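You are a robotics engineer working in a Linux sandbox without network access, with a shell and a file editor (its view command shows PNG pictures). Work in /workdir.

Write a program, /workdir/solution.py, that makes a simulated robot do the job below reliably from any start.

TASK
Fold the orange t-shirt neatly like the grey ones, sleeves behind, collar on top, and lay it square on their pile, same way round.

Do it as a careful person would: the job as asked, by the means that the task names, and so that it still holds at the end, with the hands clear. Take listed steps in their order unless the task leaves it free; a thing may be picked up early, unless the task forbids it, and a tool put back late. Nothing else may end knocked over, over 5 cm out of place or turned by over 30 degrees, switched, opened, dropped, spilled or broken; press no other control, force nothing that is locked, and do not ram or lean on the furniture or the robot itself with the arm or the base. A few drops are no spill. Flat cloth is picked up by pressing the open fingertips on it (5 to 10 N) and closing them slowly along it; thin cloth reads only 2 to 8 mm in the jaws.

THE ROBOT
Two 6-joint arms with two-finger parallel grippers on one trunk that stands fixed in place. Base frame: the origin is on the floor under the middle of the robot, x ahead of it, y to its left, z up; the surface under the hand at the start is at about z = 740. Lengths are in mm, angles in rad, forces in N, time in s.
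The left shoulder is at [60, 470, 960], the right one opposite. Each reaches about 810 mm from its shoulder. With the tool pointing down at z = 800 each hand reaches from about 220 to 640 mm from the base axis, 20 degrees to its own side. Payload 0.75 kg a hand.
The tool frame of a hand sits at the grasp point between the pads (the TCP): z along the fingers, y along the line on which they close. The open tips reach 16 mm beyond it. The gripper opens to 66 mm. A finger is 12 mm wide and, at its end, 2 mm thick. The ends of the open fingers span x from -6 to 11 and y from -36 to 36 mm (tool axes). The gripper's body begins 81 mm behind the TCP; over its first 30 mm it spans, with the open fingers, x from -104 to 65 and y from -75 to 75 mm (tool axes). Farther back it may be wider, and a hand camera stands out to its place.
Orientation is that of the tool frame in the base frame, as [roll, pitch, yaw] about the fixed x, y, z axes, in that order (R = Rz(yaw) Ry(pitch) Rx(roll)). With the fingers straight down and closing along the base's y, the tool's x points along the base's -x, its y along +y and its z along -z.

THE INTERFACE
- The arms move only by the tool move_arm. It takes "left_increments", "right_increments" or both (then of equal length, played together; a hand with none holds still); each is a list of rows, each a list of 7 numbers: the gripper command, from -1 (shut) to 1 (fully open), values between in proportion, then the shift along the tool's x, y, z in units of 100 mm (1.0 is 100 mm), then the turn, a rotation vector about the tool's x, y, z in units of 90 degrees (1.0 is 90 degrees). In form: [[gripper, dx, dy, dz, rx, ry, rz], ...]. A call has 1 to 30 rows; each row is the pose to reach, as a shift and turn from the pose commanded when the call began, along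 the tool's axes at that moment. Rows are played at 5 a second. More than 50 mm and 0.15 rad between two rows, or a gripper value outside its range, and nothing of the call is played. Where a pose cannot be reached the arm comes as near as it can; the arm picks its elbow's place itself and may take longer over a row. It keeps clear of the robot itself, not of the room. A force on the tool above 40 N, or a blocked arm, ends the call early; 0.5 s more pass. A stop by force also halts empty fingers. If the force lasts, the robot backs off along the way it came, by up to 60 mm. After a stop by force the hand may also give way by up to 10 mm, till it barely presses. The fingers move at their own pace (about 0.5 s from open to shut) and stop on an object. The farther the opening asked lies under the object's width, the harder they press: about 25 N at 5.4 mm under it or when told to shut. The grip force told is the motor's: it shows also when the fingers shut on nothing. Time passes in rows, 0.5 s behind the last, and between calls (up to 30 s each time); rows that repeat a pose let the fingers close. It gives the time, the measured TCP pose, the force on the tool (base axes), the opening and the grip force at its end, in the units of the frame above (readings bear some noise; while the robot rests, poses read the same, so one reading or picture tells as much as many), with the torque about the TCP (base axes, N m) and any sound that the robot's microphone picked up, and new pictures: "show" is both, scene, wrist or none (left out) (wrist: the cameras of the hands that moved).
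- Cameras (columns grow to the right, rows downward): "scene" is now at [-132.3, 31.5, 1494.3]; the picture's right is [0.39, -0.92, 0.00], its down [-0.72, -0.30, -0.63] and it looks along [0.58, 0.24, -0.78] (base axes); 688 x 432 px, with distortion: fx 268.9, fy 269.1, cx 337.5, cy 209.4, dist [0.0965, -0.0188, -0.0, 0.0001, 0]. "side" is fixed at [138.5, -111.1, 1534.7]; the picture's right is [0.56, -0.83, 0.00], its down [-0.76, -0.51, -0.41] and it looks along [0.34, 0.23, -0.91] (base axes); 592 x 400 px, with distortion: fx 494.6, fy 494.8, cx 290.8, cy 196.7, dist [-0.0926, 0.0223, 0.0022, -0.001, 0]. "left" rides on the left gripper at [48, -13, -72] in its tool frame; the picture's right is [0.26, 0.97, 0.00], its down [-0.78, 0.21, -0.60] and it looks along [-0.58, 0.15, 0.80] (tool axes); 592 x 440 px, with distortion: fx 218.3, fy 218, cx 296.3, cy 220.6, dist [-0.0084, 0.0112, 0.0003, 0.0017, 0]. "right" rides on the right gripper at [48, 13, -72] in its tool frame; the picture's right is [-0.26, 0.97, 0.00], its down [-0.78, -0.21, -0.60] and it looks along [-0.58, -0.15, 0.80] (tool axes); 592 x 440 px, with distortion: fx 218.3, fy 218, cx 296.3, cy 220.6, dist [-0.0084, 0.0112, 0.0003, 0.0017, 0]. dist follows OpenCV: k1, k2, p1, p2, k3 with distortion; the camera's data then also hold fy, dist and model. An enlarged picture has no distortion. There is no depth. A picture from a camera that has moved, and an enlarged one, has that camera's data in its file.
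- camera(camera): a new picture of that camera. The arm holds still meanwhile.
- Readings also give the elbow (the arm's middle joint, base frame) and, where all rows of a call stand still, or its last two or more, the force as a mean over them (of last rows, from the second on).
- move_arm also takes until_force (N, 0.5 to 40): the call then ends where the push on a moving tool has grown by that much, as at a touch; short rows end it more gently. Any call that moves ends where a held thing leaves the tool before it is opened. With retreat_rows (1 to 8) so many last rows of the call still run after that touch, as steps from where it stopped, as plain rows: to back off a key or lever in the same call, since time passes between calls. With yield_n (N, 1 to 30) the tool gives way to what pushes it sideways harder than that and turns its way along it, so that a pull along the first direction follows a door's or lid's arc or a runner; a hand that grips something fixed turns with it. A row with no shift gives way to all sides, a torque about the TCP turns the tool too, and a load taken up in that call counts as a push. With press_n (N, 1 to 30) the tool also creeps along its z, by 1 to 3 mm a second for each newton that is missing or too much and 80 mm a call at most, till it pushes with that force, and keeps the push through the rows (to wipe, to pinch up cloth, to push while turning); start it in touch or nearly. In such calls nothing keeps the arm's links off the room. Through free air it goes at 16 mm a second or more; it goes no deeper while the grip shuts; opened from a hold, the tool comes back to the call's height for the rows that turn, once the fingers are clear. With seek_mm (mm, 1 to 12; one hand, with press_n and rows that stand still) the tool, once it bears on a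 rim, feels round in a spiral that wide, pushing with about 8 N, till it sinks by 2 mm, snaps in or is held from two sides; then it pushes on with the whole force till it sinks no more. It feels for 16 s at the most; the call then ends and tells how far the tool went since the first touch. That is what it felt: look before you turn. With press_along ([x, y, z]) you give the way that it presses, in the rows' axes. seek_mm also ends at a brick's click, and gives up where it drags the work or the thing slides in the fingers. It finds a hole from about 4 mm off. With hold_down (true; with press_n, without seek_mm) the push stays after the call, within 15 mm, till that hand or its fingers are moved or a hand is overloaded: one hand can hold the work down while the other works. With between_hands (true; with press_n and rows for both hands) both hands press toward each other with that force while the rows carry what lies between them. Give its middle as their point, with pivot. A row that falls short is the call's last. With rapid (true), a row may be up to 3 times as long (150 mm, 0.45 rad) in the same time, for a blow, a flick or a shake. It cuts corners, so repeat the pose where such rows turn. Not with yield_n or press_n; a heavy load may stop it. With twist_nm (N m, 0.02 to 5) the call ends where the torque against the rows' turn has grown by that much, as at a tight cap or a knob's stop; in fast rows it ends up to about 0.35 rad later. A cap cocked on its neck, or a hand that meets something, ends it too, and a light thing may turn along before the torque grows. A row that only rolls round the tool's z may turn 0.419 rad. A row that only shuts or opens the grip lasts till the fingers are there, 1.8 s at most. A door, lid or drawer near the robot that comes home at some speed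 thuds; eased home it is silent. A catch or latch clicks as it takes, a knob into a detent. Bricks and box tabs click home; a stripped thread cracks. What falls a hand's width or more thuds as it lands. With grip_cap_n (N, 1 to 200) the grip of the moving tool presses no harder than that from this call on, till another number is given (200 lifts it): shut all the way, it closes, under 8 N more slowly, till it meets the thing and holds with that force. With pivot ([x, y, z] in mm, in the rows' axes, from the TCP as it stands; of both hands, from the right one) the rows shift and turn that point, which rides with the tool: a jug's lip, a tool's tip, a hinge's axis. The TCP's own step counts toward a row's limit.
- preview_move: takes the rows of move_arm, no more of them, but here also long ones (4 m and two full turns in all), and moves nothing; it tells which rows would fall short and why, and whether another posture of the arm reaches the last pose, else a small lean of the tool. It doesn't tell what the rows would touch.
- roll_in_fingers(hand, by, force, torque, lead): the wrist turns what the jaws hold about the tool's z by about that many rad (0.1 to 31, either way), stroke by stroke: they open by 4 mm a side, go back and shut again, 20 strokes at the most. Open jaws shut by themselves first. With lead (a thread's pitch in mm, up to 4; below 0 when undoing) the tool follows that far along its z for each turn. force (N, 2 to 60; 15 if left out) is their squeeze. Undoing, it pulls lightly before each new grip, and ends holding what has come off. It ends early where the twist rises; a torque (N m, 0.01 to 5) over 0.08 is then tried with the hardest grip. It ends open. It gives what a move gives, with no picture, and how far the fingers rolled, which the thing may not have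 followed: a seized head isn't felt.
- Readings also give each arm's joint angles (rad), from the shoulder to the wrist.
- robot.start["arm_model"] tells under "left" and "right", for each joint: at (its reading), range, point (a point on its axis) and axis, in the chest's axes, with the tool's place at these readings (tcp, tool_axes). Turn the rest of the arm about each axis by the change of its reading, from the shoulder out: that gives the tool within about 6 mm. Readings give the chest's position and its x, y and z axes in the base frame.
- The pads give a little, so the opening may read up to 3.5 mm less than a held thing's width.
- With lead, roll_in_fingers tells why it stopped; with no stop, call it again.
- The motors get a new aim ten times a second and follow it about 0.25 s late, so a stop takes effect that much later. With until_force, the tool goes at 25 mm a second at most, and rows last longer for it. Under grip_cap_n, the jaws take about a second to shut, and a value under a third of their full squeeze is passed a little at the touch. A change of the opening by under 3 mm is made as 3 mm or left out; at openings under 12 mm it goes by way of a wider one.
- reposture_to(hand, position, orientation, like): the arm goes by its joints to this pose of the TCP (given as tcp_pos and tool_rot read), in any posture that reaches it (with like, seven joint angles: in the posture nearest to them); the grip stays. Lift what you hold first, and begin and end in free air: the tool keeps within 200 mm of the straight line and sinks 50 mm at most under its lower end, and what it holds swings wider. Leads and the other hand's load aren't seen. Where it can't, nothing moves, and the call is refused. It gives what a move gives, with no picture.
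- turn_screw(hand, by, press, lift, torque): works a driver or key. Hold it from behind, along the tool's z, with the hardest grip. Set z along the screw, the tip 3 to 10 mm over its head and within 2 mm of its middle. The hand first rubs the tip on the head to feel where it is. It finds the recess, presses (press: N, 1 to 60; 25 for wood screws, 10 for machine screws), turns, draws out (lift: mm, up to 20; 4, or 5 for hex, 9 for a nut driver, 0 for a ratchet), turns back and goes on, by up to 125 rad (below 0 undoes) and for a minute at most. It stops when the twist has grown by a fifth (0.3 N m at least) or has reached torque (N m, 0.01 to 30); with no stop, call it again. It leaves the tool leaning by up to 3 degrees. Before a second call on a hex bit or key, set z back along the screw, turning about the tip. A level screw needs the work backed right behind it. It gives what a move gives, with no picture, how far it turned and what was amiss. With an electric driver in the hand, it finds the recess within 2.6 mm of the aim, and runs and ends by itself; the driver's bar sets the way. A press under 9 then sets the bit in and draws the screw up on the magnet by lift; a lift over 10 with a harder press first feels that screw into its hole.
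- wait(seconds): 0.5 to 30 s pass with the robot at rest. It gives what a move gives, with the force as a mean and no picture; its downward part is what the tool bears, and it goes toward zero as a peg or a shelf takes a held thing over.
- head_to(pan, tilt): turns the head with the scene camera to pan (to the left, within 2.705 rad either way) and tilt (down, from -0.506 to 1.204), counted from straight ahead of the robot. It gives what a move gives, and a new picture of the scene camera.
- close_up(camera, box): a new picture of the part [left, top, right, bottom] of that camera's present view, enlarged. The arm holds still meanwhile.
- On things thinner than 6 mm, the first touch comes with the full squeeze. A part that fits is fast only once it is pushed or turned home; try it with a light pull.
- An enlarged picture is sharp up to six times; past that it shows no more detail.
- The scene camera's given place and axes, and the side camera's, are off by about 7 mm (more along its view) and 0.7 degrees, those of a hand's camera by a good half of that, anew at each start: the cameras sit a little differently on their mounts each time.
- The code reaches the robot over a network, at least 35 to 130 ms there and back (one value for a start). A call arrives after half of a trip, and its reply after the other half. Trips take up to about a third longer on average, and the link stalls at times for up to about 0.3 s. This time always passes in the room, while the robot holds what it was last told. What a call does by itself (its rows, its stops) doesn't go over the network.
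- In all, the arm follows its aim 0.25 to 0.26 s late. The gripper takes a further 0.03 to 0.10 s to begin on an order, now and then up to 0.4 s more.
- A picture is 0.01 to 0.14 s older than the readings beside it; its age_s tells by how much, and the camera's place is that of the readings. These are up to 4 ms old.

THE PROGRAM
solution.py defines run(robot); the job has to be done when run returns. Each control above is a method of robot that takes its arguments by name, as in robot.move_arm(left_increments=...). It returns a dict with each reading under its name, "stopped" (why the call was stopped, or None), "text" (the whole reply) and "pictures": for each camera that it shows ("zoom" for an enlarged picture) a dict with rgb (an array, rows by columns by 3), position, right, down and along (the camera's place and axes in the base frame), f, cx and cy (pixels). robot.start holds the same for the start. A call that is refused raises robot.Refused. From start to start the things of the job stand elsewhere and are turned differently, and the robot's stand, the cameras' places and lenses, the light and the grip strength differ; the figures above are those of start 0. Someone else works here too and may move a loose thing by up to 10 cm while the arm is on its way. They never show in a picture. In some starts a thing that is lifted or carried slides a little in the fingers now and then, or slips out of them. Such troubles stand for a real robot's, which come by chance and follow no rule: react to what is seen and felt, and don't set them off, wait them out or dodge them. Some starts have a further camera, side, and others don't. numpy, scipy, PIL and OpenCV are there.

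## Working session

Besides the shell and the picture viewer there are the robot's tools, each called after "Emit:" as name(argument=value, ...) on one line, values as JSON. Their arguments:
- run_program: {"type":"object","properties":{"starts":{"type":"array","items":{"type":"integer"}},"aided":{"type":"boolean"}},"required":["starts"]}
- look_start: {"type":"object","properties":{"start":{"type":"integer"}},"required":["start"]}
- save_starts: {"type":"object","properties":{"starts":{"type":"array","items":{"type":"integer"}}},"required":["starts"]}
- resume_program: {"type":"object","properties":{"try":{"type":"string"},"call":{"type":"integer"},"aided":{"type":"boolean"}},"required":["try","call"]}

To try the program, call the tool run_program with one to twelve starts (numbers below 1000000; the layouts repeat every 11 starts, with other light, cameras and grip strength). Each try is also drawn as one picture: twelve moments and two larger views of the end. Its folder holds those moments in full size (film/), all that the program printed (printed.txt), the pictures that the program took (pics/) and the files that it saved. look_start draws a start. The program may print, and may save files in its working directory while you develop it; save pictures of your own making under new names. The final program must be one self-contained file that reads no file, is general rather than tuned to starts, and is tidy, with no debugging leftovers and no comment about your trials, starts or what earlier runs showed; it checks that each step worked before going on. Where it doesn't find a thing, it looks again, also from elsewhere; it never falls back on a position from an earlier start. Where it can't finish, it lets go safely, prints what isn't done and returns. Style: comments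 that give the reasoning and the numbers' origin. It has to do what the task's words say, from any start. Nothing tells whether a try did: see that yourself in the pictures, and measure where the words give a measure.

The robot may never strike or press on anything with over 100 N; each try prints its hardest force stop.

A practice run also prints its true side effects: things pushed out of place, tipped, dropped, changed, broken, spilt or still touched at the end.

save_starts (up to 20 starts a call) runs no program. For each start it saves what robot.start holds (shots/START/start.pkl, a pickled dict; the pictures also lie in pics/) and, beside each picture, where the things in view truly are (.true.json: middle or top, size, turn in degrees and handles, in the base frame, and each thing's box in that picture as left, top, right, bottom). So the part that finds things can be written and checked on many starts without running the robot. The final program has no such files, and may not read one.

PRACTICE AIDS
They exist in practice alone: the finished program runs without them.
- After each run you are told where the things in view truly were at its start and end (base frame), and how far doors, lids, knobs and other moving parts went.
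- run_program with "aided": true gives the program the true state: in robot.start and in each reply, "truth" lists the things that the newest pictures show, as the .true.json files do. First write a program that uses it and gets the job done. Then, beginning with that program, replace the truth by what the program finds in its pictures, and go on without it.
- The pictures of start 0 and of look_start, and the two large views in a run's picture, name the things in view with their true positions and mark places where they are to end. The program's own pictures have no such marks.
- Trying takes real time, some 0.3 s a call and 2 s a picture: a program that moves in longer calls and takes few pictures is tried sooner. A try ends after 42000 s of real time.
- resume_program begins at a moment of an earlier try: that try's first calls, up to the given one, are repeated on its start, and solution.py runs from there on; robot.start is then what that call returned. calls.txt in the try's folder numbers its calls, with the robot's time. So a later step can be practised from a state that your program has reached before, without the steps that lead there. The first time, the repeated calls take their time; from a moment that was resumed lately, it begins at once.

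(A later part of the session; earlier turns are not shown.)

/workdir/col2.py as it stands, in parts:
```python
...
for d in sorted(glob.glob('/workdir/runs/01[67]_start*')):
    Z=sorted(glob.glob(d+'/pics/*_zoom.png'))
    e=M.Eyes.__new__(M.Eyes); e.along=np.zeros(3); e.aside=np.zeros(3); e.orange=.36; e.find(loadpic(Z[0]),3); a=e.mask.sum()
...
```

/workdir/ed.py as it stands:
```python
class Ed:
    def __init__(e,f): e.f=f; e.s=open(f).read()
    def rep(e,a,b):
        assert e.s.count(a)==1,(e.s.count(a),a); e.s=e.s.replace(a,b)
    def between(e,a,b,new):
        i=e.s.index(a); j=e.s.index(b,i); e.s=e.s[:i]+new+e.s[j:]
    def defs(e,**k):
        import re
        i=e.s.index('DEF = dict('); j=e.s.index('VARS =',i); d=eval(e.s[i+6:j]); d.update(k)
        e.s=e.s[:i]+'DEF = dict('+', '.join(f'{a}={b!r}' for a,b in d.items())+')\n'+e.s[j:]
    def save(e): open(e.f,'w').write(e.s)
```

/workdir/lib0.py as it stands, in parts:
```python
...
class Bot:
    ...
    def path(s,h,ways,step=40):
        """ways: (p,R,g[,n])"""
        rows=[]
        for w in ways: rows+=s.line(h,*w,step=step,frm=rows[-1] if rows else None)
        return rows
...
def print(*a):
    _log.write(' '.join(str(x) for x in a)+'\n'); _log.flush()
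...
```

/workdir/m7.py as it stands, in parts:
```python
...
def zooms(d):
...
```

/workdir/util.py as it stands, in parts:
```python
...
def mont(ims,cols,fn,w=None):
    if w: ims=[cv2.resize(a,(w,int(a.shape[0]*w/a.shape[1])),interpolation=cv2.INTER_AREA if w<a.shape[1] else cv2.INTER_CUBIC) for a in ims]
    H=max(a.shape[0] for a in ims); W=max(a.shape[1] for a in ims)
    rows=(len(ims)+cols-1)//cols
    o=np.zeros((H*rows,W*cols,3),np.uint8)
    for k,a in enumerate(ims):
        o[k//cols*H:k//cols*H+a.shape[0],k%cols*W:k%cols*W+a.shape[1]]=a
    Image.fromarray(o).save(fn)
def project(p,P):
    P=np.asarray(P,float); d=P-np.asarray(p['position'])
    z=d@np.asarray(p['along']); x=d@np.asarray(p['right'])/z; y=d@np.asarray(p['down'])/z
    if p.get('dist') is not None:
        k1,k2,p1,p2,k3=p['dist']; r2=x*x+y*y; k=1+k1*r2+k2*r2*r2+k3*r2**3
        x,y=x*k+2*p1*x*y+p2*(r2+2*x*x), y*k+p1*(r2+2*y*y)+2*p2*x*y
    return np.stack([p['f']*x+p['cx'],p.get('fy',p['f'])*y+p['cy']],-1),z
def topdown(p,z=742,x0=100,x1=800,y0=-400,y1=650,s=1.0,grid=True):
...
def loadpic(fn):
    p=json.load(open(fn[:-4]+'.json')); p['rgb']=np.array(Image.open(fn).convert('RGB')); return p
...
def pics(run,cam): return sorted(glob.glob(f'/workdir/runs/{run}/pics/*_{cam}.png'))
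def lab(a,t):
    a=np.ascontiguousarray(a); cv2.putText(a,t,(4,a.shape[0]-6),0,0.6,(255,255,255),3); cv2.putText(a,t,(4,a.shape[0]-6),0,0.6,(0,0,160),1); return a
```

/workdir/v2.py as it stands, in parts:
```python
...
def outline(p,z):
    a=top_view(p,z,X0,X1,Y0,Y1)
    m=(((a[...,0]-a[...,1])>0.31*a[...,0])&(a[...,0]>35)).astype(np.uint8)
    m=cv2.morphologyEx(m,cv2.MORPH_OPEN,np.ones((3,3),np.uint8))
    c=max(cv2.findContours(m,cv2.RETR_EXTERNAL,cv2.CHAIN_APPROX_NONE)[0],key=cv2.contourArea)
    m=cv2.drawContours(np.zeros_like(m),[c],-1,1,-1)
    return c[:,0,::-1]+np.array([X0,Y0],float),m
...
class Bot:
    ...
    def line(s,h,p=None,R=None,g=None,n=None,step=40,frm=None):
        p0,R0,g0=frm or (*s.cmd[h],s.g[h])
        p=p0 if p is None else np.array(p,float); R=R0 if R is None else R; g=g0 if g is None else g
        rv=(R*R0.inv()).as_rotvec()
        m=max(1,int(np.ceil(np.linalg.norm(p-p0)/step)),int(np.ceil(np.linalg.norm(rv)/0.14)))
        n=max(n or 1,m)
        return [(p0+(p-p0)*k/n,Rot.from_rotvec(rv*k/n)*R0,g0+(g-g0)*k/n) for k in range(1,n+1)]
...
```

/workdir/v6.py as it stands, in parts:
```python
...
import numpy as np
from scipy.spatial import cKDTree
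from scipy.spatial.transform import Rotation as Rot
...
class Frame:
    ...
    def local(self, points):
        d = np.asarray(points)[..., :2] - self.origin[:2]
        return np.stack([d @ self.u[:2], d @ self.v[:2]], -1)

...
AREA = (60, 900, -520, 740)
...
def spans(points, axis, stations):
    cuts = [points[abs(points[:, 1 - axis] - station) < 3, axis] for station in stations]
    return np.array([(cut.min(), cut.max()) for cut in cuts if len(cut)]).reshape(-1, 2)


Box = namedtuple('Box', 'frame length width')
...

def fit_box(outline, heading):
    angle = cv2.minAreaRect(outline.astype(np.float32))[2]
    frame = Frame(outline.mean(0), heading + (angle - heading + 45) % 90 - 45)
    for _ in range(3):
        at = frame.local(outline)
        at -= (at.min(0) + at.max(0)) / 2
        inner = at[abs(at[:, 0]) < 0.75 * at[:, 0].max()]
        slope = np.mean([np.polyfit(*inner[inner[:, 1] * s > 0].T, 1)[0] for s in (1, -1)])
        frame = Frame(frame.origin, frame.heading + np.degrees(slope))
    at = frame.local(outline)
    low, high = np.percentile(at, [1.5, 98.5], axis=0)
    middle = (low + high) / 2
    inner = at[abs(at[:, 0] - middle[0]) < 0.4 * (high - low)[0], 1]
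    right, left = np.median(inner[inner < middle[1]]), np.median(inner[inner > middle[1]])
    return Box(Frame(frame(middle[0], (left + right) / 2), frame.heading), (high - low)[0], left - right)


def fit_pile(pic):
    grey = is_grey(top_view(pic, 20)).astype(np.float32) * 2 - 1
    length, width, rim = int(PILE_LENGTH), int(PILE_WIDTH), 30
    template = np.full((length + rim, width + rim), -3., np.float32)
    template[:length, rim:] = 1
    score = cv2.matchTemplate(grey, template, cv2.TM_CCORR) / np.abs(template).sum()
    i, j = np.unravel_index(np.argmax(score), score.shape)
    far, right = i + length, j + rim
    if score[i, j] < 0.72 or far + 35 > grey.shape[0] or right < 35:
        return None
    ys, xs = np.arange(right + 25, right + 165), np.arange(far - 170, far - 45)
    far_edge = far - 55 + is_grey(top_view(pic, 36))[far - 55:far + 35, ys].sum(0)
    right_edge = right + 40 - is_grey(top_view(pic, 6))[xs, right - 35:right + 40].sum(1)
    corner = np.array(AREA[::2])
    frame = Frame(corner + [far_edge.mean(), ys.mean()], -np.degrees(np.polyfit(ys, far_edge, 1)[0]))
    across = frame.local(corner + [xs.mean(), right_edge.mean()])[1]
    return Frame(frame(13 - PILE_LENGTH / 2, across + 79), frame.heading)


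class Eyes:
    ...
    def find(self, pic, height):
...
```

View /workdir/tmp/a.png

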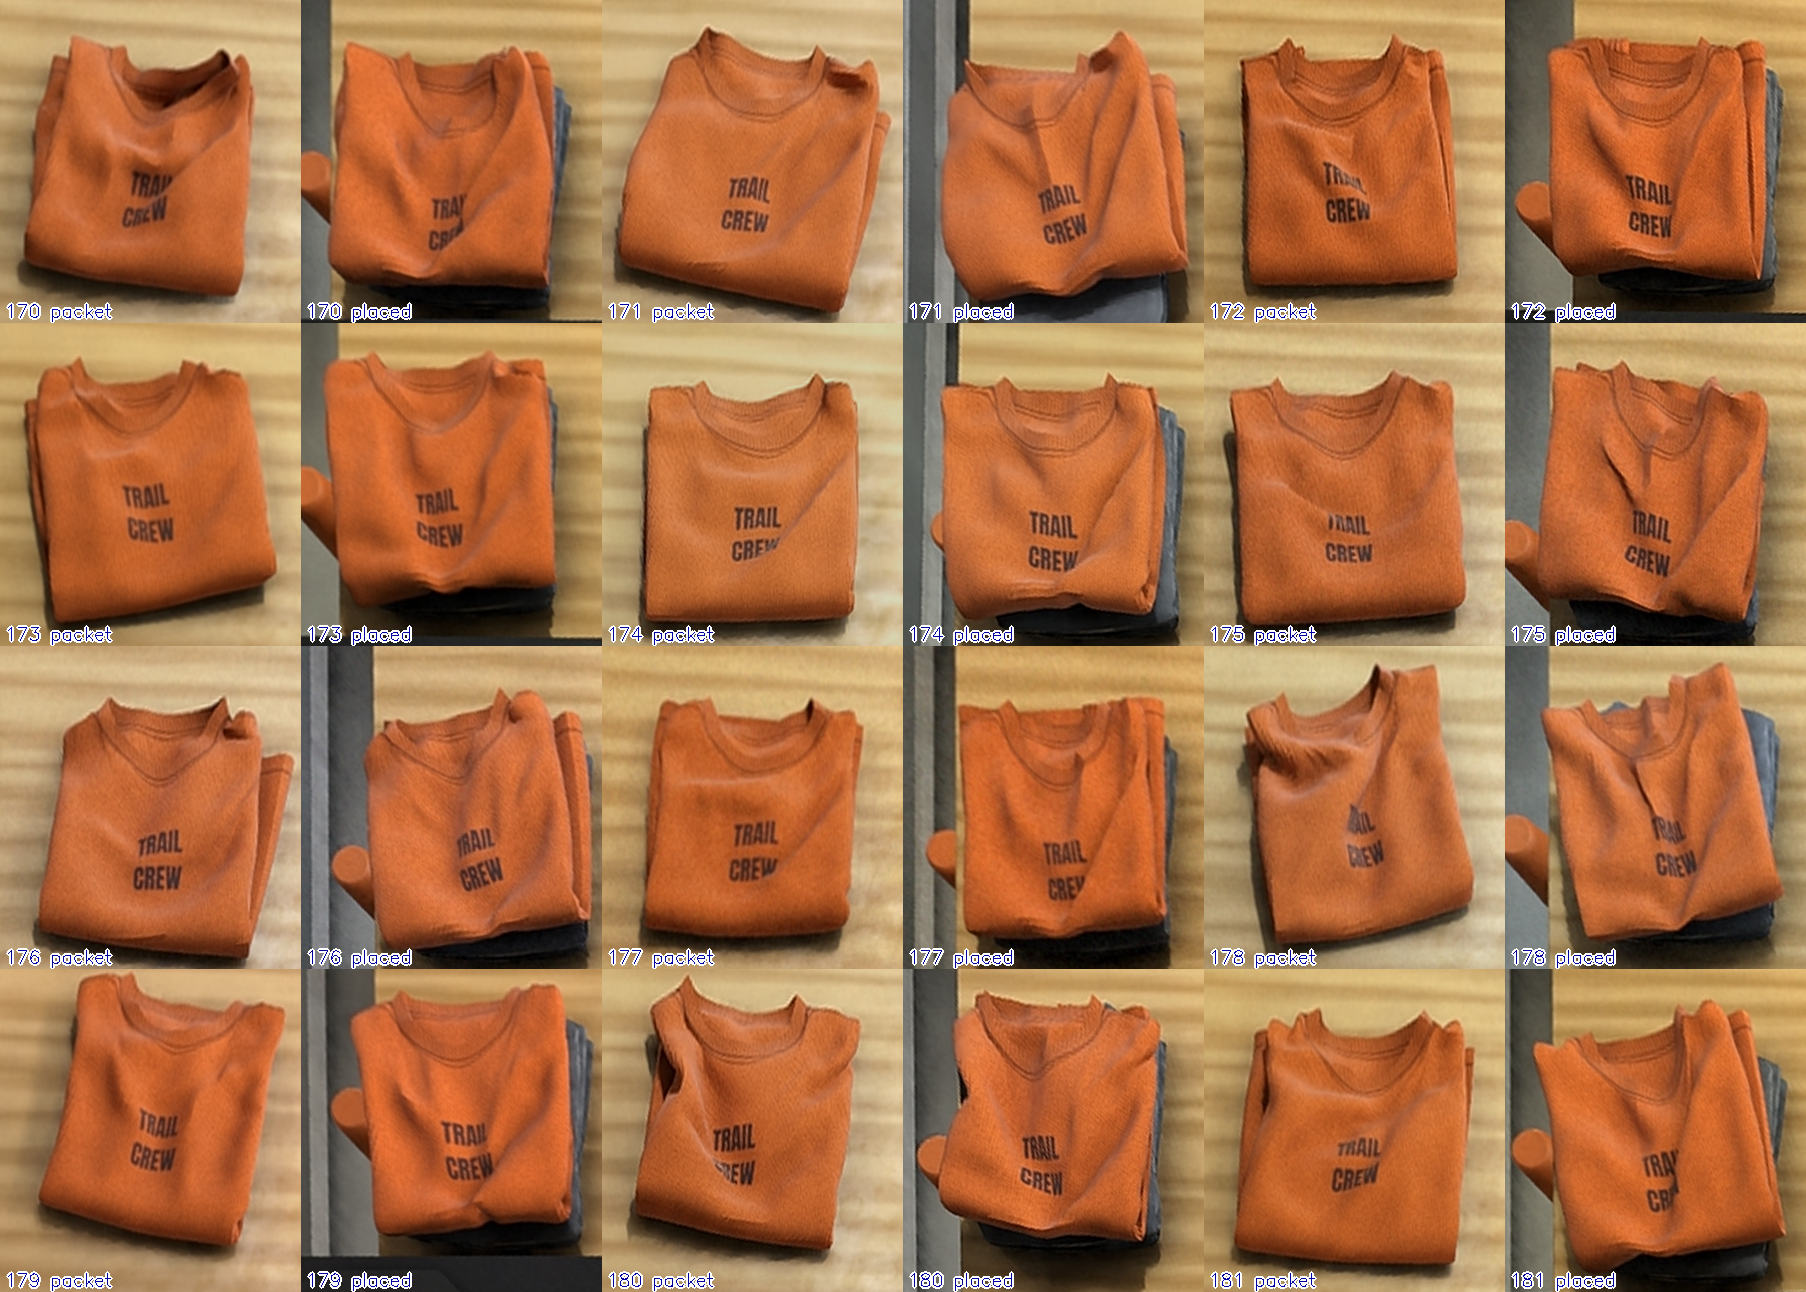

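```bash
cd /workdir; ls -ld --time-style=full-iso runs/020_start170/calls.txt runs/020_start181/calls.txt runs/020_start175/calls.txt solution.py | cut -c30-; cat > rot.py <<'E'
import sys,re,glob,numpy as np
def order(c):
    c=np.array(c)[:,:2]; m=c.mean(0); return c[np.lexsort((c[:,1]>m[1],c[:,0]>m[0]))]
for run in sys.argv[1].split(','):
  for d in sorted(glob.glob(f'runs/{run}_start*')):
    o=None; sh=None; G=[]; pin=None
    for l in open(d+'/log.txt'):
        if l.startswith('TRUTH orange'): o=eval(l[l.index('{'):])
        elif l.startswith('TRUTH'): G.append(eval(l[l.index('{'):]))
        elif l.startswith('shifted'): sh=(o,[list(map(float,m)) for m in re.findall(r'F\((-?\d+),(-?\d+),(-?[\d.]+)\)',l)],float(re.search(r'(\d+)x',l)[1]),max(G[-2:],key=lambda t:t['centre'][2]))
        elif l.startswith('   pinched at'): pin=list(map(float,l.split()[2:]))
    if not sh or not pin: continue
    o0,(fb,fp),L,g=sh
    a=np.radians(g['yaw']+90); R=np.array([[np.cos(a),np.sin(a)],[-np.sin(a),np.cos(a)]])
    loc=lambda p:((np.array(p)[...,:2]-g['centre'][:2])@R.T)
    c0=order(loc(o0['corners'])); c1=order(loc(o['corners']))
    hd=lambda c:np.degrees(np.arctan2(c[2:,1].mean()-c[:2,1].mean(),c[2:,0].mean()-c[:2,0].mean()))
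    ne=lambda c:np.degrees(np.arctan2(c[0,0]-c[1,0],c[1,1]-c[0,1]))
    h=np.radians(fb[2]); P=loc(np.array(fb[:2])+np.array([np.cos(h),np.sin(h)])*(pin[0]-L/2)+np.array([-np.sin(h),np.cos(h)])*pin[1]); pe=loc(fp[:2])
    print(d[-3:],f"before: axis {hd(c0):5.1f} edge {ne(c0):5.1f} fit {fb[2]-fp[2]:5.1f} near_v {c0[:2,1].mean():4.0f} com_v {loc(o0['centre'])[1]:4.0f} pinch_v {P[1]:4.0f} (v {pin[1]:3.0f}, d {pin[0]:3.0f}) pile_err {pe.round()} | after: axis {hd(c1):5.1f} edge {ne(c1):5.1f} near_v {c1[:2,1].mean():4.0f} com_v {loc(o['centre'])[1]:4.0f} near_u {c1[:2,0].mean():4.0f}")
E
python3 rot.py 017,019,020
```

```text
6 1970-01-01 00:00:00.000000000 +0000 runs/020_start170/calls.txt
4 1970-01-01 00:00:00.000000000 +0000 runs/020_start175/calls.txt
4 1970-01-01 00:00:00.000000000 +0000 runs/020_start181/calls.txt
3 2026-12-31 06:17:43.124883145 +0000 solution.py
146 before: axis  -2.9 edge  -3.2 fit  -1.9 near_v    4 com_v    3 pinch_v    7 (v  -3, d  41) pile_err [-10.   2.] | after: axis   2.2 edge   3.2 near_v   -4 com_v    3 near_u  -93
147 before: axis   0.3 edge  -2.0 fit   1.1 near_v  -12 com_v  -13 pinch_v  -19 (v  -3, d  43) pile_err [-0. -6.] | after: axis   1.5 edge  -1.7 near_v   -4 com_v   -5 near_u -108
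148 before: axis   0.6 edge   1.0 fit  -0.6 near_v   -6 com_v   -4 pinch_v   -3 (v  -3, d  44) pile_err [-5.  1.] | after: axis   2.4 edge  -1.1 near_v   -3 com_v   -1 near_u  -91
149 before: axis  -5.6 edge  -2.0 fit  -1.3 near_v    2 com_v   -2 pinch_v    5 (v  -1, d  38) pile_err [-8.  0.] | after: axis   5.5 edge   8.7 near_v   -3 com_v   13 near_u -111
150 before: axis  -2.2 edge  -2.7 fit  -2.3 near_v   -8 com_v  -14 pinch_v  -12 (v  -2, d  41) pile_err [1. 1.] | after: axis  -2.4 edge  -0.4 near_v   17 com_v   16 near_u  -99
151 before: axis   1.2 edge   0.3 fit  -0.5 near_v   -3 com_v   -4 pinch_v   -5 (v  -3, d  38) pile_err [-5. -3.] | after: axis  -0.1 edge  -4.6 near_v   -2 com_v   -4 near_u  -99
152 before: axis  -2.8 edge  -4.7 fit  -1.9 near_v    7 com_v    1 pinch_v    7 (v  -0, d  48) pile_err [-10.   2.] | after: axis  -4.9 edge  -7.7 near_v    8 com_v   -3 near_u  -94
153 before: axis   1.0 edge  -0.4 fit   2.3 near_v   -4 com_v    2 pinch_v   -4 (v  -2, d  40) pile_err [-3. -2.] | after: axis  -5.3 edge  -5.8 near_v    4 com_v    0 near_u -101
154 before: axis   0.0 edge  -2.1 fit  -0.4 near_v  -17 com_v  -20 pinch_v  -19 (v  -2, d  41) pile_err [-8. -2.] | after: axis   0.7 edge  -1.0 near_v   -1 com_v   -5 near_u -102
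156 before: axis   0.7 edge   2.2 fit   0.3 near_v    7 com_v    7 pinch_v    3 (v  -2, d  30) pile_err [-7. -4.] | after: axis  -3.5 edge  -3.7 near_v   -4 com_v  -11 near_u -100
157 before: axis  -2.9 edge  -0.1 fit  -0.4 near_v    2 com_v    1 pinch_v    6 (v  -1, d  42) pile_err [-1.  3.] | after: axis   0.6 edge   3.2 near_v    0 com_v    3 near_u  -94
158 before: axis  -2.9 edge  -0.6 fit   2.6 near_v  -14 com_v  -14 pinch_v  -25 (v  -2, d  44) pile_err [-4. -8.] | after: axis  -3.8 edge  -2.0 near_v    2 com_v   -2 near_u -109
159 before: axis  -1.6 edge  -2.2 fit  -1.4 near_v   -3 com_v   -8 pinch_v   -1 (v  -2, d  36) pile_err [2. 3.] | after: axis  -0.8 edge  -2.4 near_v    2 com_v   -3 near_u -114
160 before: axis  -2.6 edge  -2.2 fit  -2.5 near_v   -4 com_v   -7 pinch_v    2 (v  -1, d  41) pile_err [-1.  3.] | after: axis   1.0 edge   2.5 near_v    3 com_v    4 near_u -118
161 before: axis  11.9 edge  15.1 fit  11.7 near_v  -40 com_v  -20 pinch_v  -40 (v  -4, d  44) pile_err [ 1. -5.] | after: axis  -4.1 edge   0.6 near_v    8 com_v    4 near_u -111
162 before: axis   3.6 edge   3.4 fit   3.0 near_v   -4 com_v   -1 pinch_v   -5 (v  -2, d  32) pile_err [-7. -1.] | after: axis  -0.1 edge  -2.4 near_v    3 com_v    0 near_u -122
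163 before: axis  -3.9 edge  -2.0 fit  -1.2 near_v    4 com_v   -4 pinch_v    1 (v  -1, d  40) pile_err [ 1. -0.] | after: axis  -1.1 edge   0.9 near_v    4 com_v    3 near_u -109
164 before: axis   6.9 edge  14.1 fit   4.4 near_v  -16 com_v    1 pinch_v  -15 (v  -3, d  34) pile_err [-1. -6.] | after: axis  -2.4 edge   1.8 near_v   -1 com_v   -1 near_u -119
165 before: axis  -2.1 edge  -1.2 fit  -1.6 near_v   -8 com_v   -9 pinch_v   -1 (v  -2, d  46) pile_err [-14.   1.] | after: axis   4.4 edge   4.5 near_v  -10 com_v   -4 near_u -117
166 before: axis  -2.2 edge  -5.1 fit  -0.5 near_v   -0 com_v   -8 pinch_v   -5 (v  -1, d  44) pile_err [-1.  2.] | after: axis  -2.1 edge  -3.6 near_v    8 com_v    2 near_u -120
167 before: axis   0.6 edge   2.7 fit   2.0 near_v   -4 com_v    3 pinch_v   -5 (v  -2, d  31) pile_err [-5. -3.] | after: axis   2.0 edge   2.3 near_v   -5 com_v    2 near_u -109
168 before: axis   2.6 edge   7.2 fit  -0.1 near_v  -13 com_v   -3 pinch_v    1 (v  -2, d  47) pile_err [-4.  0.] | after: axis   3.7 edge   7.4 near_v  -13 com_v   -1 near_u -100
169 before: axis  -0.9 edge  -1.2 fit   0.2 near_v   -0 com_v   -8 pinch_v  -11 (v  -2, d  37) pile_err [-8. -8.] | after: axis  -3.3 edge  -4.3 near_v   -1 com_v  -13 near_u -112
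170 before: axis   1.4 edge   0.4 fit  -0.5 near_v  -10 com_v  -10 pinch_v   -3 (v  -2, d  43) pile_err [1. 2.] | after: axis   1.6 edge   1.0 near_v   -2 com_v   -3 near_u -101
171 before: axis   1.7 edge   4.5 fit  -8.7 near_v  -12 com_v   -7 pinch_v    4 (v  -1, d  40) pile_err [-5.  0.] | after: axis   6.6 edge   8.9 near_v  -17 com_v   -5 near_u -105
172 before: axis  -1.6 edge  -3.0 fit  -1.3 near_v  -13 com_v  -14 pinch_v  -19 (v  -2, d  42) pile_err [ 2. -3.] | after: axis  -2.1 edge  -4.3 near_v   11 com_v   11 near_u -111
173 before: axis  -6.9 edge  -5.5 fit  -7.7 near_v    2 com_v   -9 pinch_v   -2 (v  -2, d  42) pile_err [ 2. -4.] | after: axis   2.2 edge   1.7 near_v   -4 com_v    1 near_u -112
174 before: axis  -0.9 edge   1.5 fit   0.6 near_v    2 com_v   -1 pinch_v   -7 (v  -2, d  43) pile_err [ 4. -2.] | after: axis  -2.5 edge  -0.7 near_v   12 com_v    8 near_u -106
175 before: axis   1.7 edge   3.0 fit   2.3 near_v   -8 com_v   -5 pinch_v  -13 (v  -2, d  40) pile_err [ 5. -9.] | after: axis  -6.8 edge  -9.8 near_v    8 com_v   -7 near_u  -96
176 before: axis  -1.7 edge   2.1 fit   0.2 near_v   -3 com_v   -5 pinch_v   -8 (v  -3, d  45) pile_err [-18.  -2.] | after: axis  -1.7 edge   2.7 near_v   -3 com_v   -1 near_u -107
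177 before: axis  -0.7 edge   3.6 fit  -2.0 near_v   -5 com_v   -4 pinch_v   -6 (v  -2, d  41) pile_err [-8. -5.] | after: axis  -0.5 edge   1.8 near_v   -5 com_v   -5 near_u -105
178 before: axis   9.0 edge  12.6 fit   1.7 near_v  -14 com_v    3 pinch_v   -2 (v  -4, d  38) pile_err [-3. -2.] | after: axis  11.0 edge  14.6 near_v  -18 com_v    3 near_u -105
179 before: axis  -2.7 edge  -3.3 fit  -0.7 near_v   10 com_v    1 pinch_v   10 (v  -3, d  39) pile_err [-6.  3.] | after: axis   2.5 edge   5.5 near_v    2 com_v    1 near_u -106
180 before: axis  -1.4 edge  -4.0 fit   6.7 near_v  -12 com_v  -14 pinch_v  -27 (v  -2, d  40) pile_err [-8. -5.] | after: axis  -6.2 edge  -9.8 near_v    8 com_v   -7 near_u -109
181 before: axis   1.3 edge   1.6 fit  -9.6 near_v   -5 com_v   -5 pinch_v    8 (v  -2, d  47) pile_err [-7.  1.] | after: axis  11.9 edge  11.9 near_v  -18 com_v    1 near_u -100
```

```bash
cd /workdir; python3 m7.py 020 171,175,178,180,181,174 'shifted:-1:755,hang:0:790,there:0:800' 170,150 9 tmp/a.png; grep -hE '^(Y1|Y2|pinch|release|   pinched)' runs/020_start171/log.txt | tail -5 | cut -c1-150;  grep -hE 'TRUTH folded' runs/020_start171/log.txt | tail -14
```

```text
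pinch    t=168.8 l p=[578.9 482.  771.7] e=[ -8.4   0.4 -16.7] tilt=9 F=[ 0.4  0.6 -3.4] w=3.9 ff=5.2
   pinched at 39.772481123352236 -1.0752648315794615
Y1       t=171.2 l p=[492.1 478.6 827.5] e=[ -3.   -0.8 -10.5] tilt=14 F=[ 6.2  0.  -3.6] w=3.9 ff=5.4
Y2       t=175.8 l p=[283.8 472.1 801.5] e=[ 1.8 -2.9  0.4] tilt=4 F=[1.5 0.9 2. ] w=4.2 ff=5.4
release  t=179.0 l p=[255.3 470.8 953.4] e=[-4.8 -3.7 -8.4] tilt=5 F=[-0.8  0.2 -3.1] w=32.0 ff=0.0
TRUTH folded grey {'centre': [385.0, 475.0, 771.0], 'yaw': -89.0}
TRUTH folded grey {'centre': [395.0, 479.0, 750.0], 'yaw': -91.0}
TRUTH folded grey {'centre': [395.0, 479.0, 750.0], 'yaw': -91.0}
TRUTH folded grey {'centre': [385.0, 475.0, 771.0], 'yaw': -89.0}
TRUTH folded grey {'centre': [385.0, 475.0, 771.0], 'yaw': -89.0}
TRUTH folded grey {'centre': [395.0, 479.0, 750.0], 'yaw': -91.0}
TRUTH folded grey {'centre': [348.0, 474.0, 771.0], 'yaw': -90.0}
TRUTH folded grey {'centre': [372.0, 477.0, 750.0], 'yaw': -92.0}
TRUTH folded grey {'centre': [348.0, 474.0, 771.0], 'yaw': -90.0}
TRUTH folded grey {'centre': [372.0, 477.0, 750.0], 'yaw': -92.0}
TRUTH folded grey {'centre': [348.0, 474.0, 771.0], 'yaw': -90.0}
TRUTH folded grey {'centre': [372.0, 477.0, 750.0], 'yaw': -92.0}
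TRUTH folded grey {'centre': [348.0, 474.0, 771.0], 'yaw': -90.0}
TRUTH folded grey {'centre': [372.0, 477.0, 750.0], 'yaw': -92.0}
```

View /workdir/tmp/a.png

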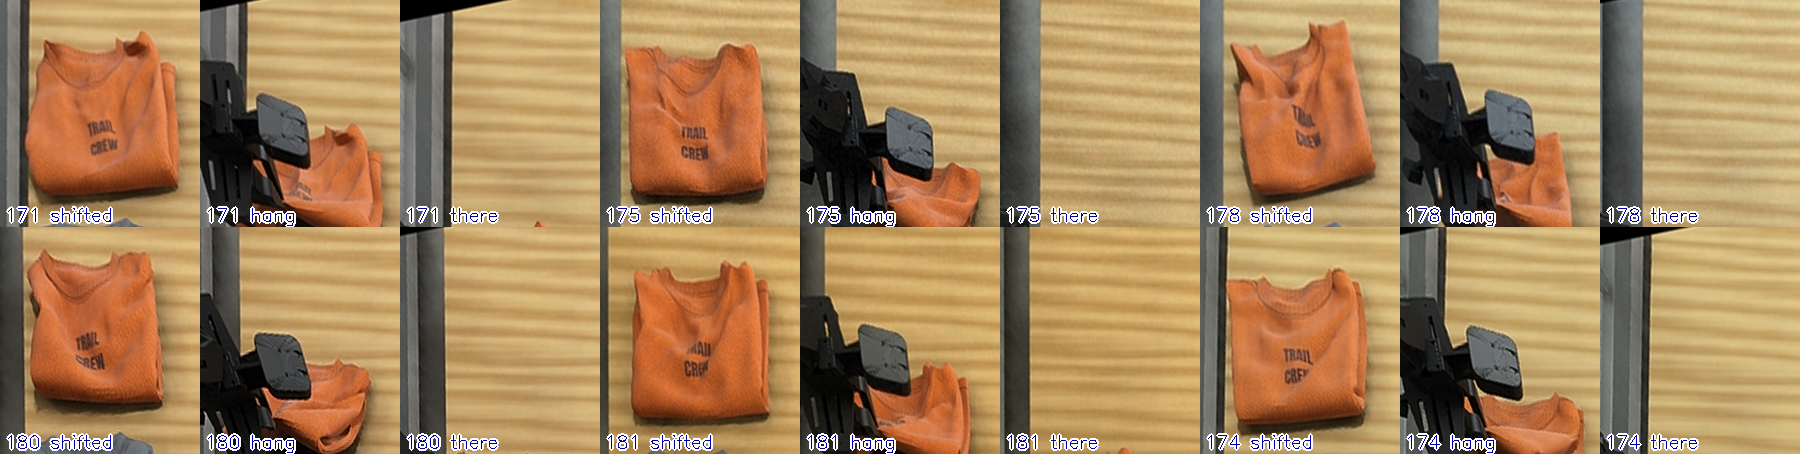

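```bash
cd /workdir; python3 - <<'E'
from util import *
from m7 import zooms
ims=[]
for s in (171,174):
    r=f'020_start{s}'
    Z=zooms('runs/'+r)
    for pat in ('hang','there','placed'):
        f=[f for l,f,c in Z if l.startswith(pat)][-1]; p=loadpic(f); uv,_=project(p,[440,450,790]); x,y=uv.astype(int); w=int(p['f']*0.22); a=p['rgb'][max(0,y-w*3//4):y+w*3//4,max(0,x-w):x+w]; ims.append(lab(cv2.resize(a,(450,338)),f'{s} {pat}'))
    S=pics(r,'side')
    if S:
        p=loadpic(S[-3]); uv,_=project(p,[480,450,790]); x,y=uv.astype(int); ims.append(lab(cv2.resize(p['rgb'][max(0,y-95):y+95,max(0,x-128):x+128],(450,338)),'side hang'))
    else: ims.append(ims[-1]*0)
for s in (178,180):
    Z=zooms(f'runs/020_start{s}')
    for pat,k in (('strip',-1),('lifted',0),('pulled',0),('packet',-1)):
        l,f,c=[z for z in Z if z[0].startswith(pat)][k]
        ims.append(lab(topdown(loadpic(f),z=750,x0=240,x1=620,y0=c[1]-253,y1=c[1]+253,s=450/506,grid=False),f'{s} {pat}'))
mont(ims,4,'tmp/a.png')
E
for s in 178 180 174; do grep -E -B12 -A9 '^lifted' runs/020_start$s/log.txt | grep -E '^(pinch|lift |peel|   miss)' | cut -c1-130; done
```

```text
   miss left [ 2.4 -6.1  0. ]
   miss right [1.6 1.8 0. ]
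pinch    t=109.2 l p=[322.5 105.5 770.9] e=[-1.1 -1.3 -4. ] tilt=28 F=[ 1.8 -2.5 -5.1] w=2.0 ff=32.6
pinch    t=109.2 r p=[352.4 -48.5 769.9] e=[-2.4  1.6 -7.8] tilt=28 F=[ 4.6  5.  -4.8] w=4.3 ff=24.4
lift     t=112.3 l p=[234.9  94.9 953.4] e=[-0.1  2.1 -7.6] tilt=27 F=[ 0.5 -0.4 -4.1] w=2.0 ff=33.0
lift     t=112.3 r p=[263.3 -61.5 951.2] e=[-1.1 -2.3 -9.8] tilt=27 F=[-0.6  0.9 -3.6] w=4.3 ff=25.1
peel     t=117.2 l p=[480.9 120.3 771.4] e=[-1.7 -4.   0.4] tilt=38 F=[-10.1   4.1   2. ] w=2.0 ff=32.9
peel     t=117.2 r p=[510.9 -24.8 767.9] e=[-2.9  2.5 -3.1] tilt=42 F=[2.6 2.4 1.2] w=4.3 ff=25.4
   miss left [1.4 0.4 0. ]
pinch    t=117.4 l p=[347.1  62.7 762.9] e=[-1.2  1.6 -9.2] tilt=28 F=[ 2.8 -4.4 -4.2] w=3.4 ff=33.4
pinch    t=117.4 r p=[335.3 -90.2 771.8] e=[-3.   1.4 -5.9] tilt=28 F=[ 2.   4.6 -4.7] w=3.9 ff=33.0
lift     t=120.5 l p=[252.8  73.  951.8] e=[-1.1  2.5 -9.2] tilt=27 F=[ 0.4 -1.  -3.5] w=3.4 ff=33.5
lift     t=120.5 r p=[240.4 -80.1 952.3] e=[-1.7 -2.5 -8.7] tilt=27 F=[ 1.   2.2 -5.5] w=3.8 ff=32.7
peel     t=125.3 l p=[501.1  45.3 772.7] e=[-0.9 -1.1  1.7] tilt=39 F=[-10.7   5.8   2.9] w=3.4 ff=33.4
peel     t=125.3 r p=[496.6 -97.3 772.5] e=[-2.8  5.3  1.5] tilt=38 F=[-7.7 -3.6  2.3] w=3.8 ff=33.3
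   miss left [ 2.3 -2.9  0. ]
   miss right [ 4.3 -4.2  0. ]
pinch    t=129.5 l p=[343.7  38.  771. ] e=[-2.1 -0.4 -9.1] tilt=28 F=[ 3.1 -5.  -4.5] w=5.2 ff=23.2
pinch    t=129.5 r p=[ 335.8 -120.5  774.7] e=[-3.6  0.1 -6.1] tilt=28 F=[ 0.8  3.  -4.6] w=4.4 ff=27.1
lift     t=132.6 l p=[254.5  41.9 949.3] e=[  0.7   0.8 -11.7] tilt=27 F=[ 0.5 -1.2 -4.4] w=5.2 ff=23.1
lift     t=132.6 r p=[ 244.8 -115.3  954. ] e=[-2.2 -1.9 -7. ] tilt=27 F=[ 1.1  0.8 -4.4] w=4.4 ff=27.6
peel     t=137.4 l p=[510.7  29.8 770.4] e=[-3.2 -1.2 -0.6] tilt=36 F=[-8.7  5.2  2.4] w=5.2 ff=21.8
peel     t=137.4 r p=[ 506.  -119.3  773.4] e=[-5.3  4.5  2.4] tilt=33 F=[-9.7 -4.8  3.3] w=4.4 ff=27.2
```

View /workdir/tmp/a.png

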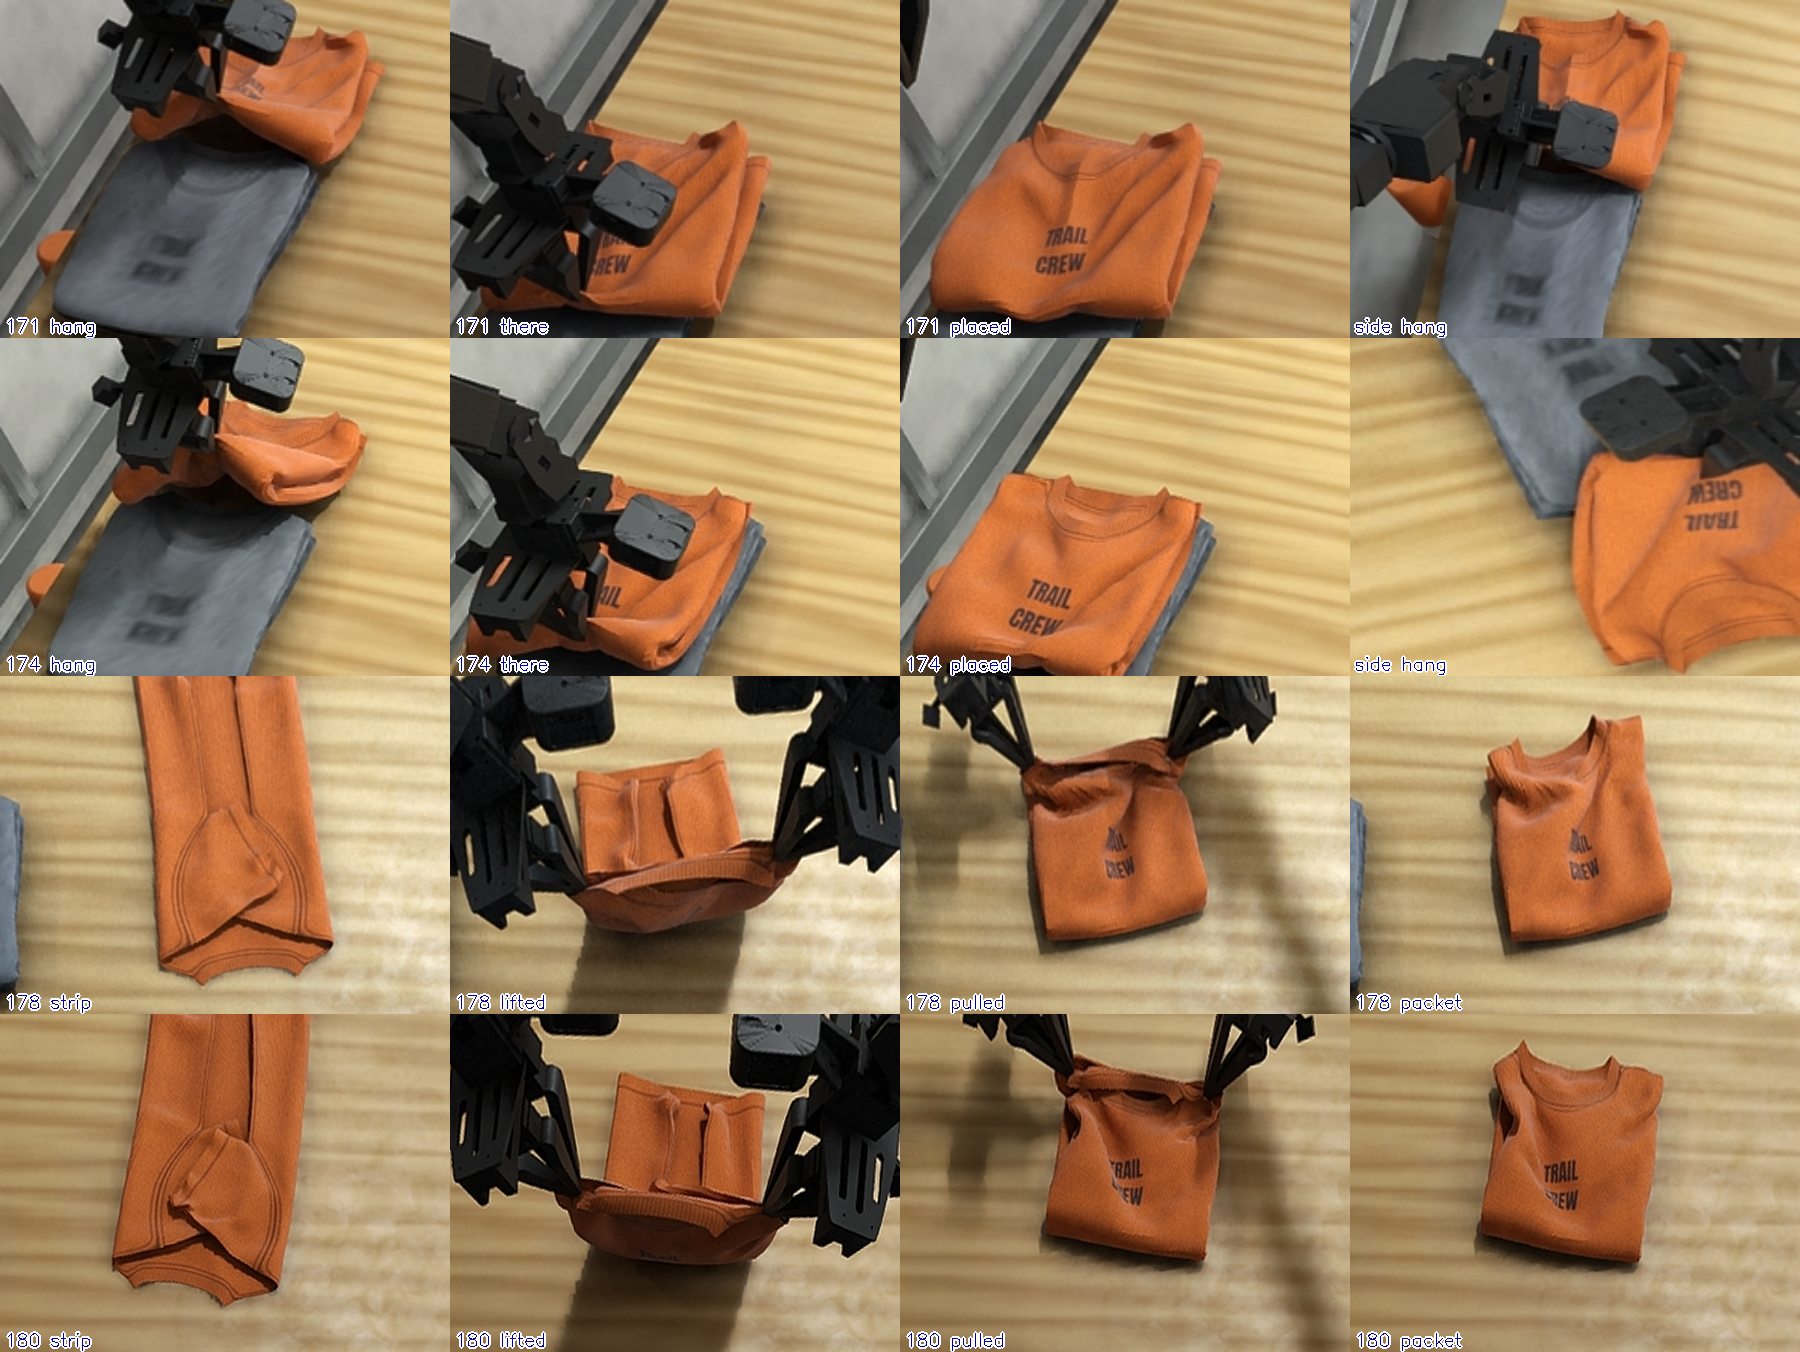

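```bash
cd /workdir; cp v6.py v6_020.py; python3 - <<'E'
from ed import Ed
e=Ed('v6.py')
e.between("def fit_box(outline, heading):","def fit_pile(pic):",'''def fit_box(outline, heading):
    def sharpness(angle):
        at = Frame((0, 0), angle).local(outline)
        counts = [np.bincount((along - along.min()).astype(int)).astype(float) for along in at.T]
        return sum((gaussian_filter1d(np.pad(count, 12), 3) ** 2).sum() for count in counts)

    frame = Frame(outline.mean(0), max(heading + np.arange(-45, 45, 0.5), key=sharpness))
    at = frame.local(outline)
    near, far = np.percentile(at[:, 0], [3, 97])
    right, left = np.median(spans(at, 1, np.linspace(near, far, 20)[2:-4]), axis=0)
    return Box(Frame(frame((near + far) / 2, (left + right) / 2), frame.heading), far - near, left - right)


''')
e.rep("from scipy.spatial import cKDTree","from scipy.ndimage import gaussian_filter1d\nfrom scipy.spatial import cKDTree")
e.save()
E
cat > t2.py <<'E'
import sys,os,re
os.chdir('/workdir/tmp'); sys.path.insert(0,'/workdir')
import v6 as M, v6_020 as O
os.chdir('/workdir')
from util import *
def order(c):
    c=np.array(c)[:,:2]; m=c.mean(0); return c[np.lexsort((c[:,1]>m[1],c[:,0]>m[0]))]
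R=[]
for d in sorted(glob.glob('runs/01[79]_start*')+glob.glob('runs/020_start*')):
    L=sorted(glob.glob(d+'/pics/*_zoom.png')); i=-1; last=None; al=None
    for l in open(d+'/log.txt'):
        if l.startswith('ZOOM'): i+=1
        elif l.startswith('TRUTH orange'): o=eval(l[l.index('{'):])
        elif l.startswith('shifted'): last=(i,o,l)
    if not last: continue
    i,o,l=last
    e=M.Eyes.__new__(M.Eyes); e.along=np.zeros(3); e.aside=np.zeros(3); e.orange=.35
    out=e.find(loadpic(L[i]),12); c=order(o['corners']); c-=np.array(o['centre'][:2])
    ax=np.degrees(np.arctan2(*(c[2:].mean(0)-c[:2].mean(0))[::-1])); ed=np.degrees(np.arctan2(c[0,0]-c[1,0],c[1,1]-c[0,1]))
    r=[]
    m=np.argwhere(e.mask)[:,:].mean(0)+M.AREA[::2]
    for F in (O,M):
        b=F.fit_box(out,0); p=b.frame(-b.length/2+40,0)[:2]-m; t=c[:2].mean(0)*0.6
        r+=[b.frame.heading-(ax+ed)/2,p[1]-t[1],b.length,b.width]
    R.append(r); print(d[-3:],np.round(r,0),end=' |')
R=np.array(R); print(); print(R.mean(0),R.std(0))
E
python3 t2.py
```

```text
146 [  1.   2. 220. 196.  -0.   4. 219. 195.] |147 [  1.  -2. 245. 184.  -2.   2. 233. 188.] |148 [ -1.   2. 220. 194.  -1.   2. 218. 195.] |149 [  2.  -0. 233. 200.   3.  -1. 230. 200.] |150 [ -1.   0. 234. 204.   1.  -2. 228. 206.] |151 [ -2.   0. 227. 191.  -1.  -1. 223. 191.] |152 [  2.  -2. 216. 176.   1.  -2. 216. 176.] |153 [  3.   0. 231. 190.   1.   3. 227. 193.] |154 [  0.  -0. 226. 195.   1.  -1. 223. 196.] |156 [ -0.  -2. 227. 179.   1.  -3. 223. 180.] |157 [  1.   1. 225. 196.   1.   0. 224. 197.] |158 [  3.  -4. 239. 201.  -0.  -0. 237. 201.] |159 [ -0.   2. 235. 213.  -1.   3. 234. 214.] |160 [ -0.   4. 247. 202.   1.   2. 244. 203.] |161 [ -2.  -8. 251. 197.  -0.  -9. 247. 199.] |162 [ -1.  -5. 243. 192.  -2.  -4. 240. 194.] |163 [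  1.  -3. 216. 184.   1.  -3. 214. 186.] |164 [ -6.   2. 236. 194.  -6.   2. 234. 195.] |165 [ -0.   2. 232. 191.   1.   0. 229. 193.] |166 [  2.  -4. 254. 193.   0.  -1. 251. 196.] |167 [  0.   1. 229. 192.   0.   2. 225. 193.] |168 [ -6.   9. 236. 199.  -0.   3. 236. 204.] |169 [  1.  -6. 244. 197.   1.  -5. 236. 198.] |170 [ -2.   2. 232. 200.  -4.   5. 229. 203.] |171 [-11.  13. 257. 208.  -1.   1. 233. 222.] |172 [ -0.   1. 229. 195.  -1.   2. 224. 196.] |173 [ -2.   1. 240. 206.  -2.   1. 239. 207.] |174 [  0.  -4. 224. 198.  -1.  -2. 224. 200.] |175 [ -1.  -1. 227. 202.  -1.  -1. 225. 204.] |176 [  1.  -4. 235. 204.  -2.  -1. 236. 204.] |177 [ -4.   2. 225. 189.  -3.   1. 221. 190.] |178 [ -9.   8. 251. 175.  -1.   0. 239. 183.] |179 [  2.  -4. 235. 192.   2.  -4. 234. 192.] |180 [  8. -12. 248. 181.   4.  -2. 230. 188.] |181 [-11.  12. 253. 196.  -0.  -1. 233. 204.] |
[ -0.9   0.1 234.8 194.5  -0.4  -0.3 230.2 196.7] [ 3.8  4.9 10.9  8.6  1.9  2.7  8.5  8.9]
```

```bash
cd /workdir; cat > lif.py <<'E'
import sys,os,re
os.chdir('/workdir'); sys.path.insert(0,'/workdir')
from util import *
from m7 import zooms
ims=[]
for s in sys.argv[2].split(','):
    Z=zooms(f'runs/{sys.argv[1]}_start{s}')
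    x,y,h=map(float,re.search(r'F\((-?\d+),(-?\d+),(-?[\d.]+)\)',[l for l,f,c in Z if l.startswith('axis')][0]).groups())
    for pat in ('axis','lifted','pulled'):
      for l,f,c in Z:
        if l.startswith(pat):
            a=topdown(loadpic(f),z=747,x0=240,x1=640 if pat!='axis' else 740,y0=y-170+h*3,y1=y+170+h*3,s=0.88 if pat!='axis' else 0.704,grid=False); k=0.88 if pat!='axis' else 0.704; X=640 if pat!='axis' else 740
            P=lambda u,v:(int((y+170+h*3-(y+u*np.sin(np.radians(h))+v*np.cos(np.radians(h))))*k),int((X-(x+u*np.cos(np.radians(h))-v*np.sin(np.radians(h))))*k))
            a=np.ascontiguousarray(a)
            for v in (-90,0,90): cv2.line(a,P(0,v),P(450,v),(0,255,255),1)
            ims.append(lab(a,str(s)+pat)); break
mont(ims,6,'tmp/a.png')
E
python3 lif.py 020 176,171,170,181,177,173
```

```text
(no output)
```

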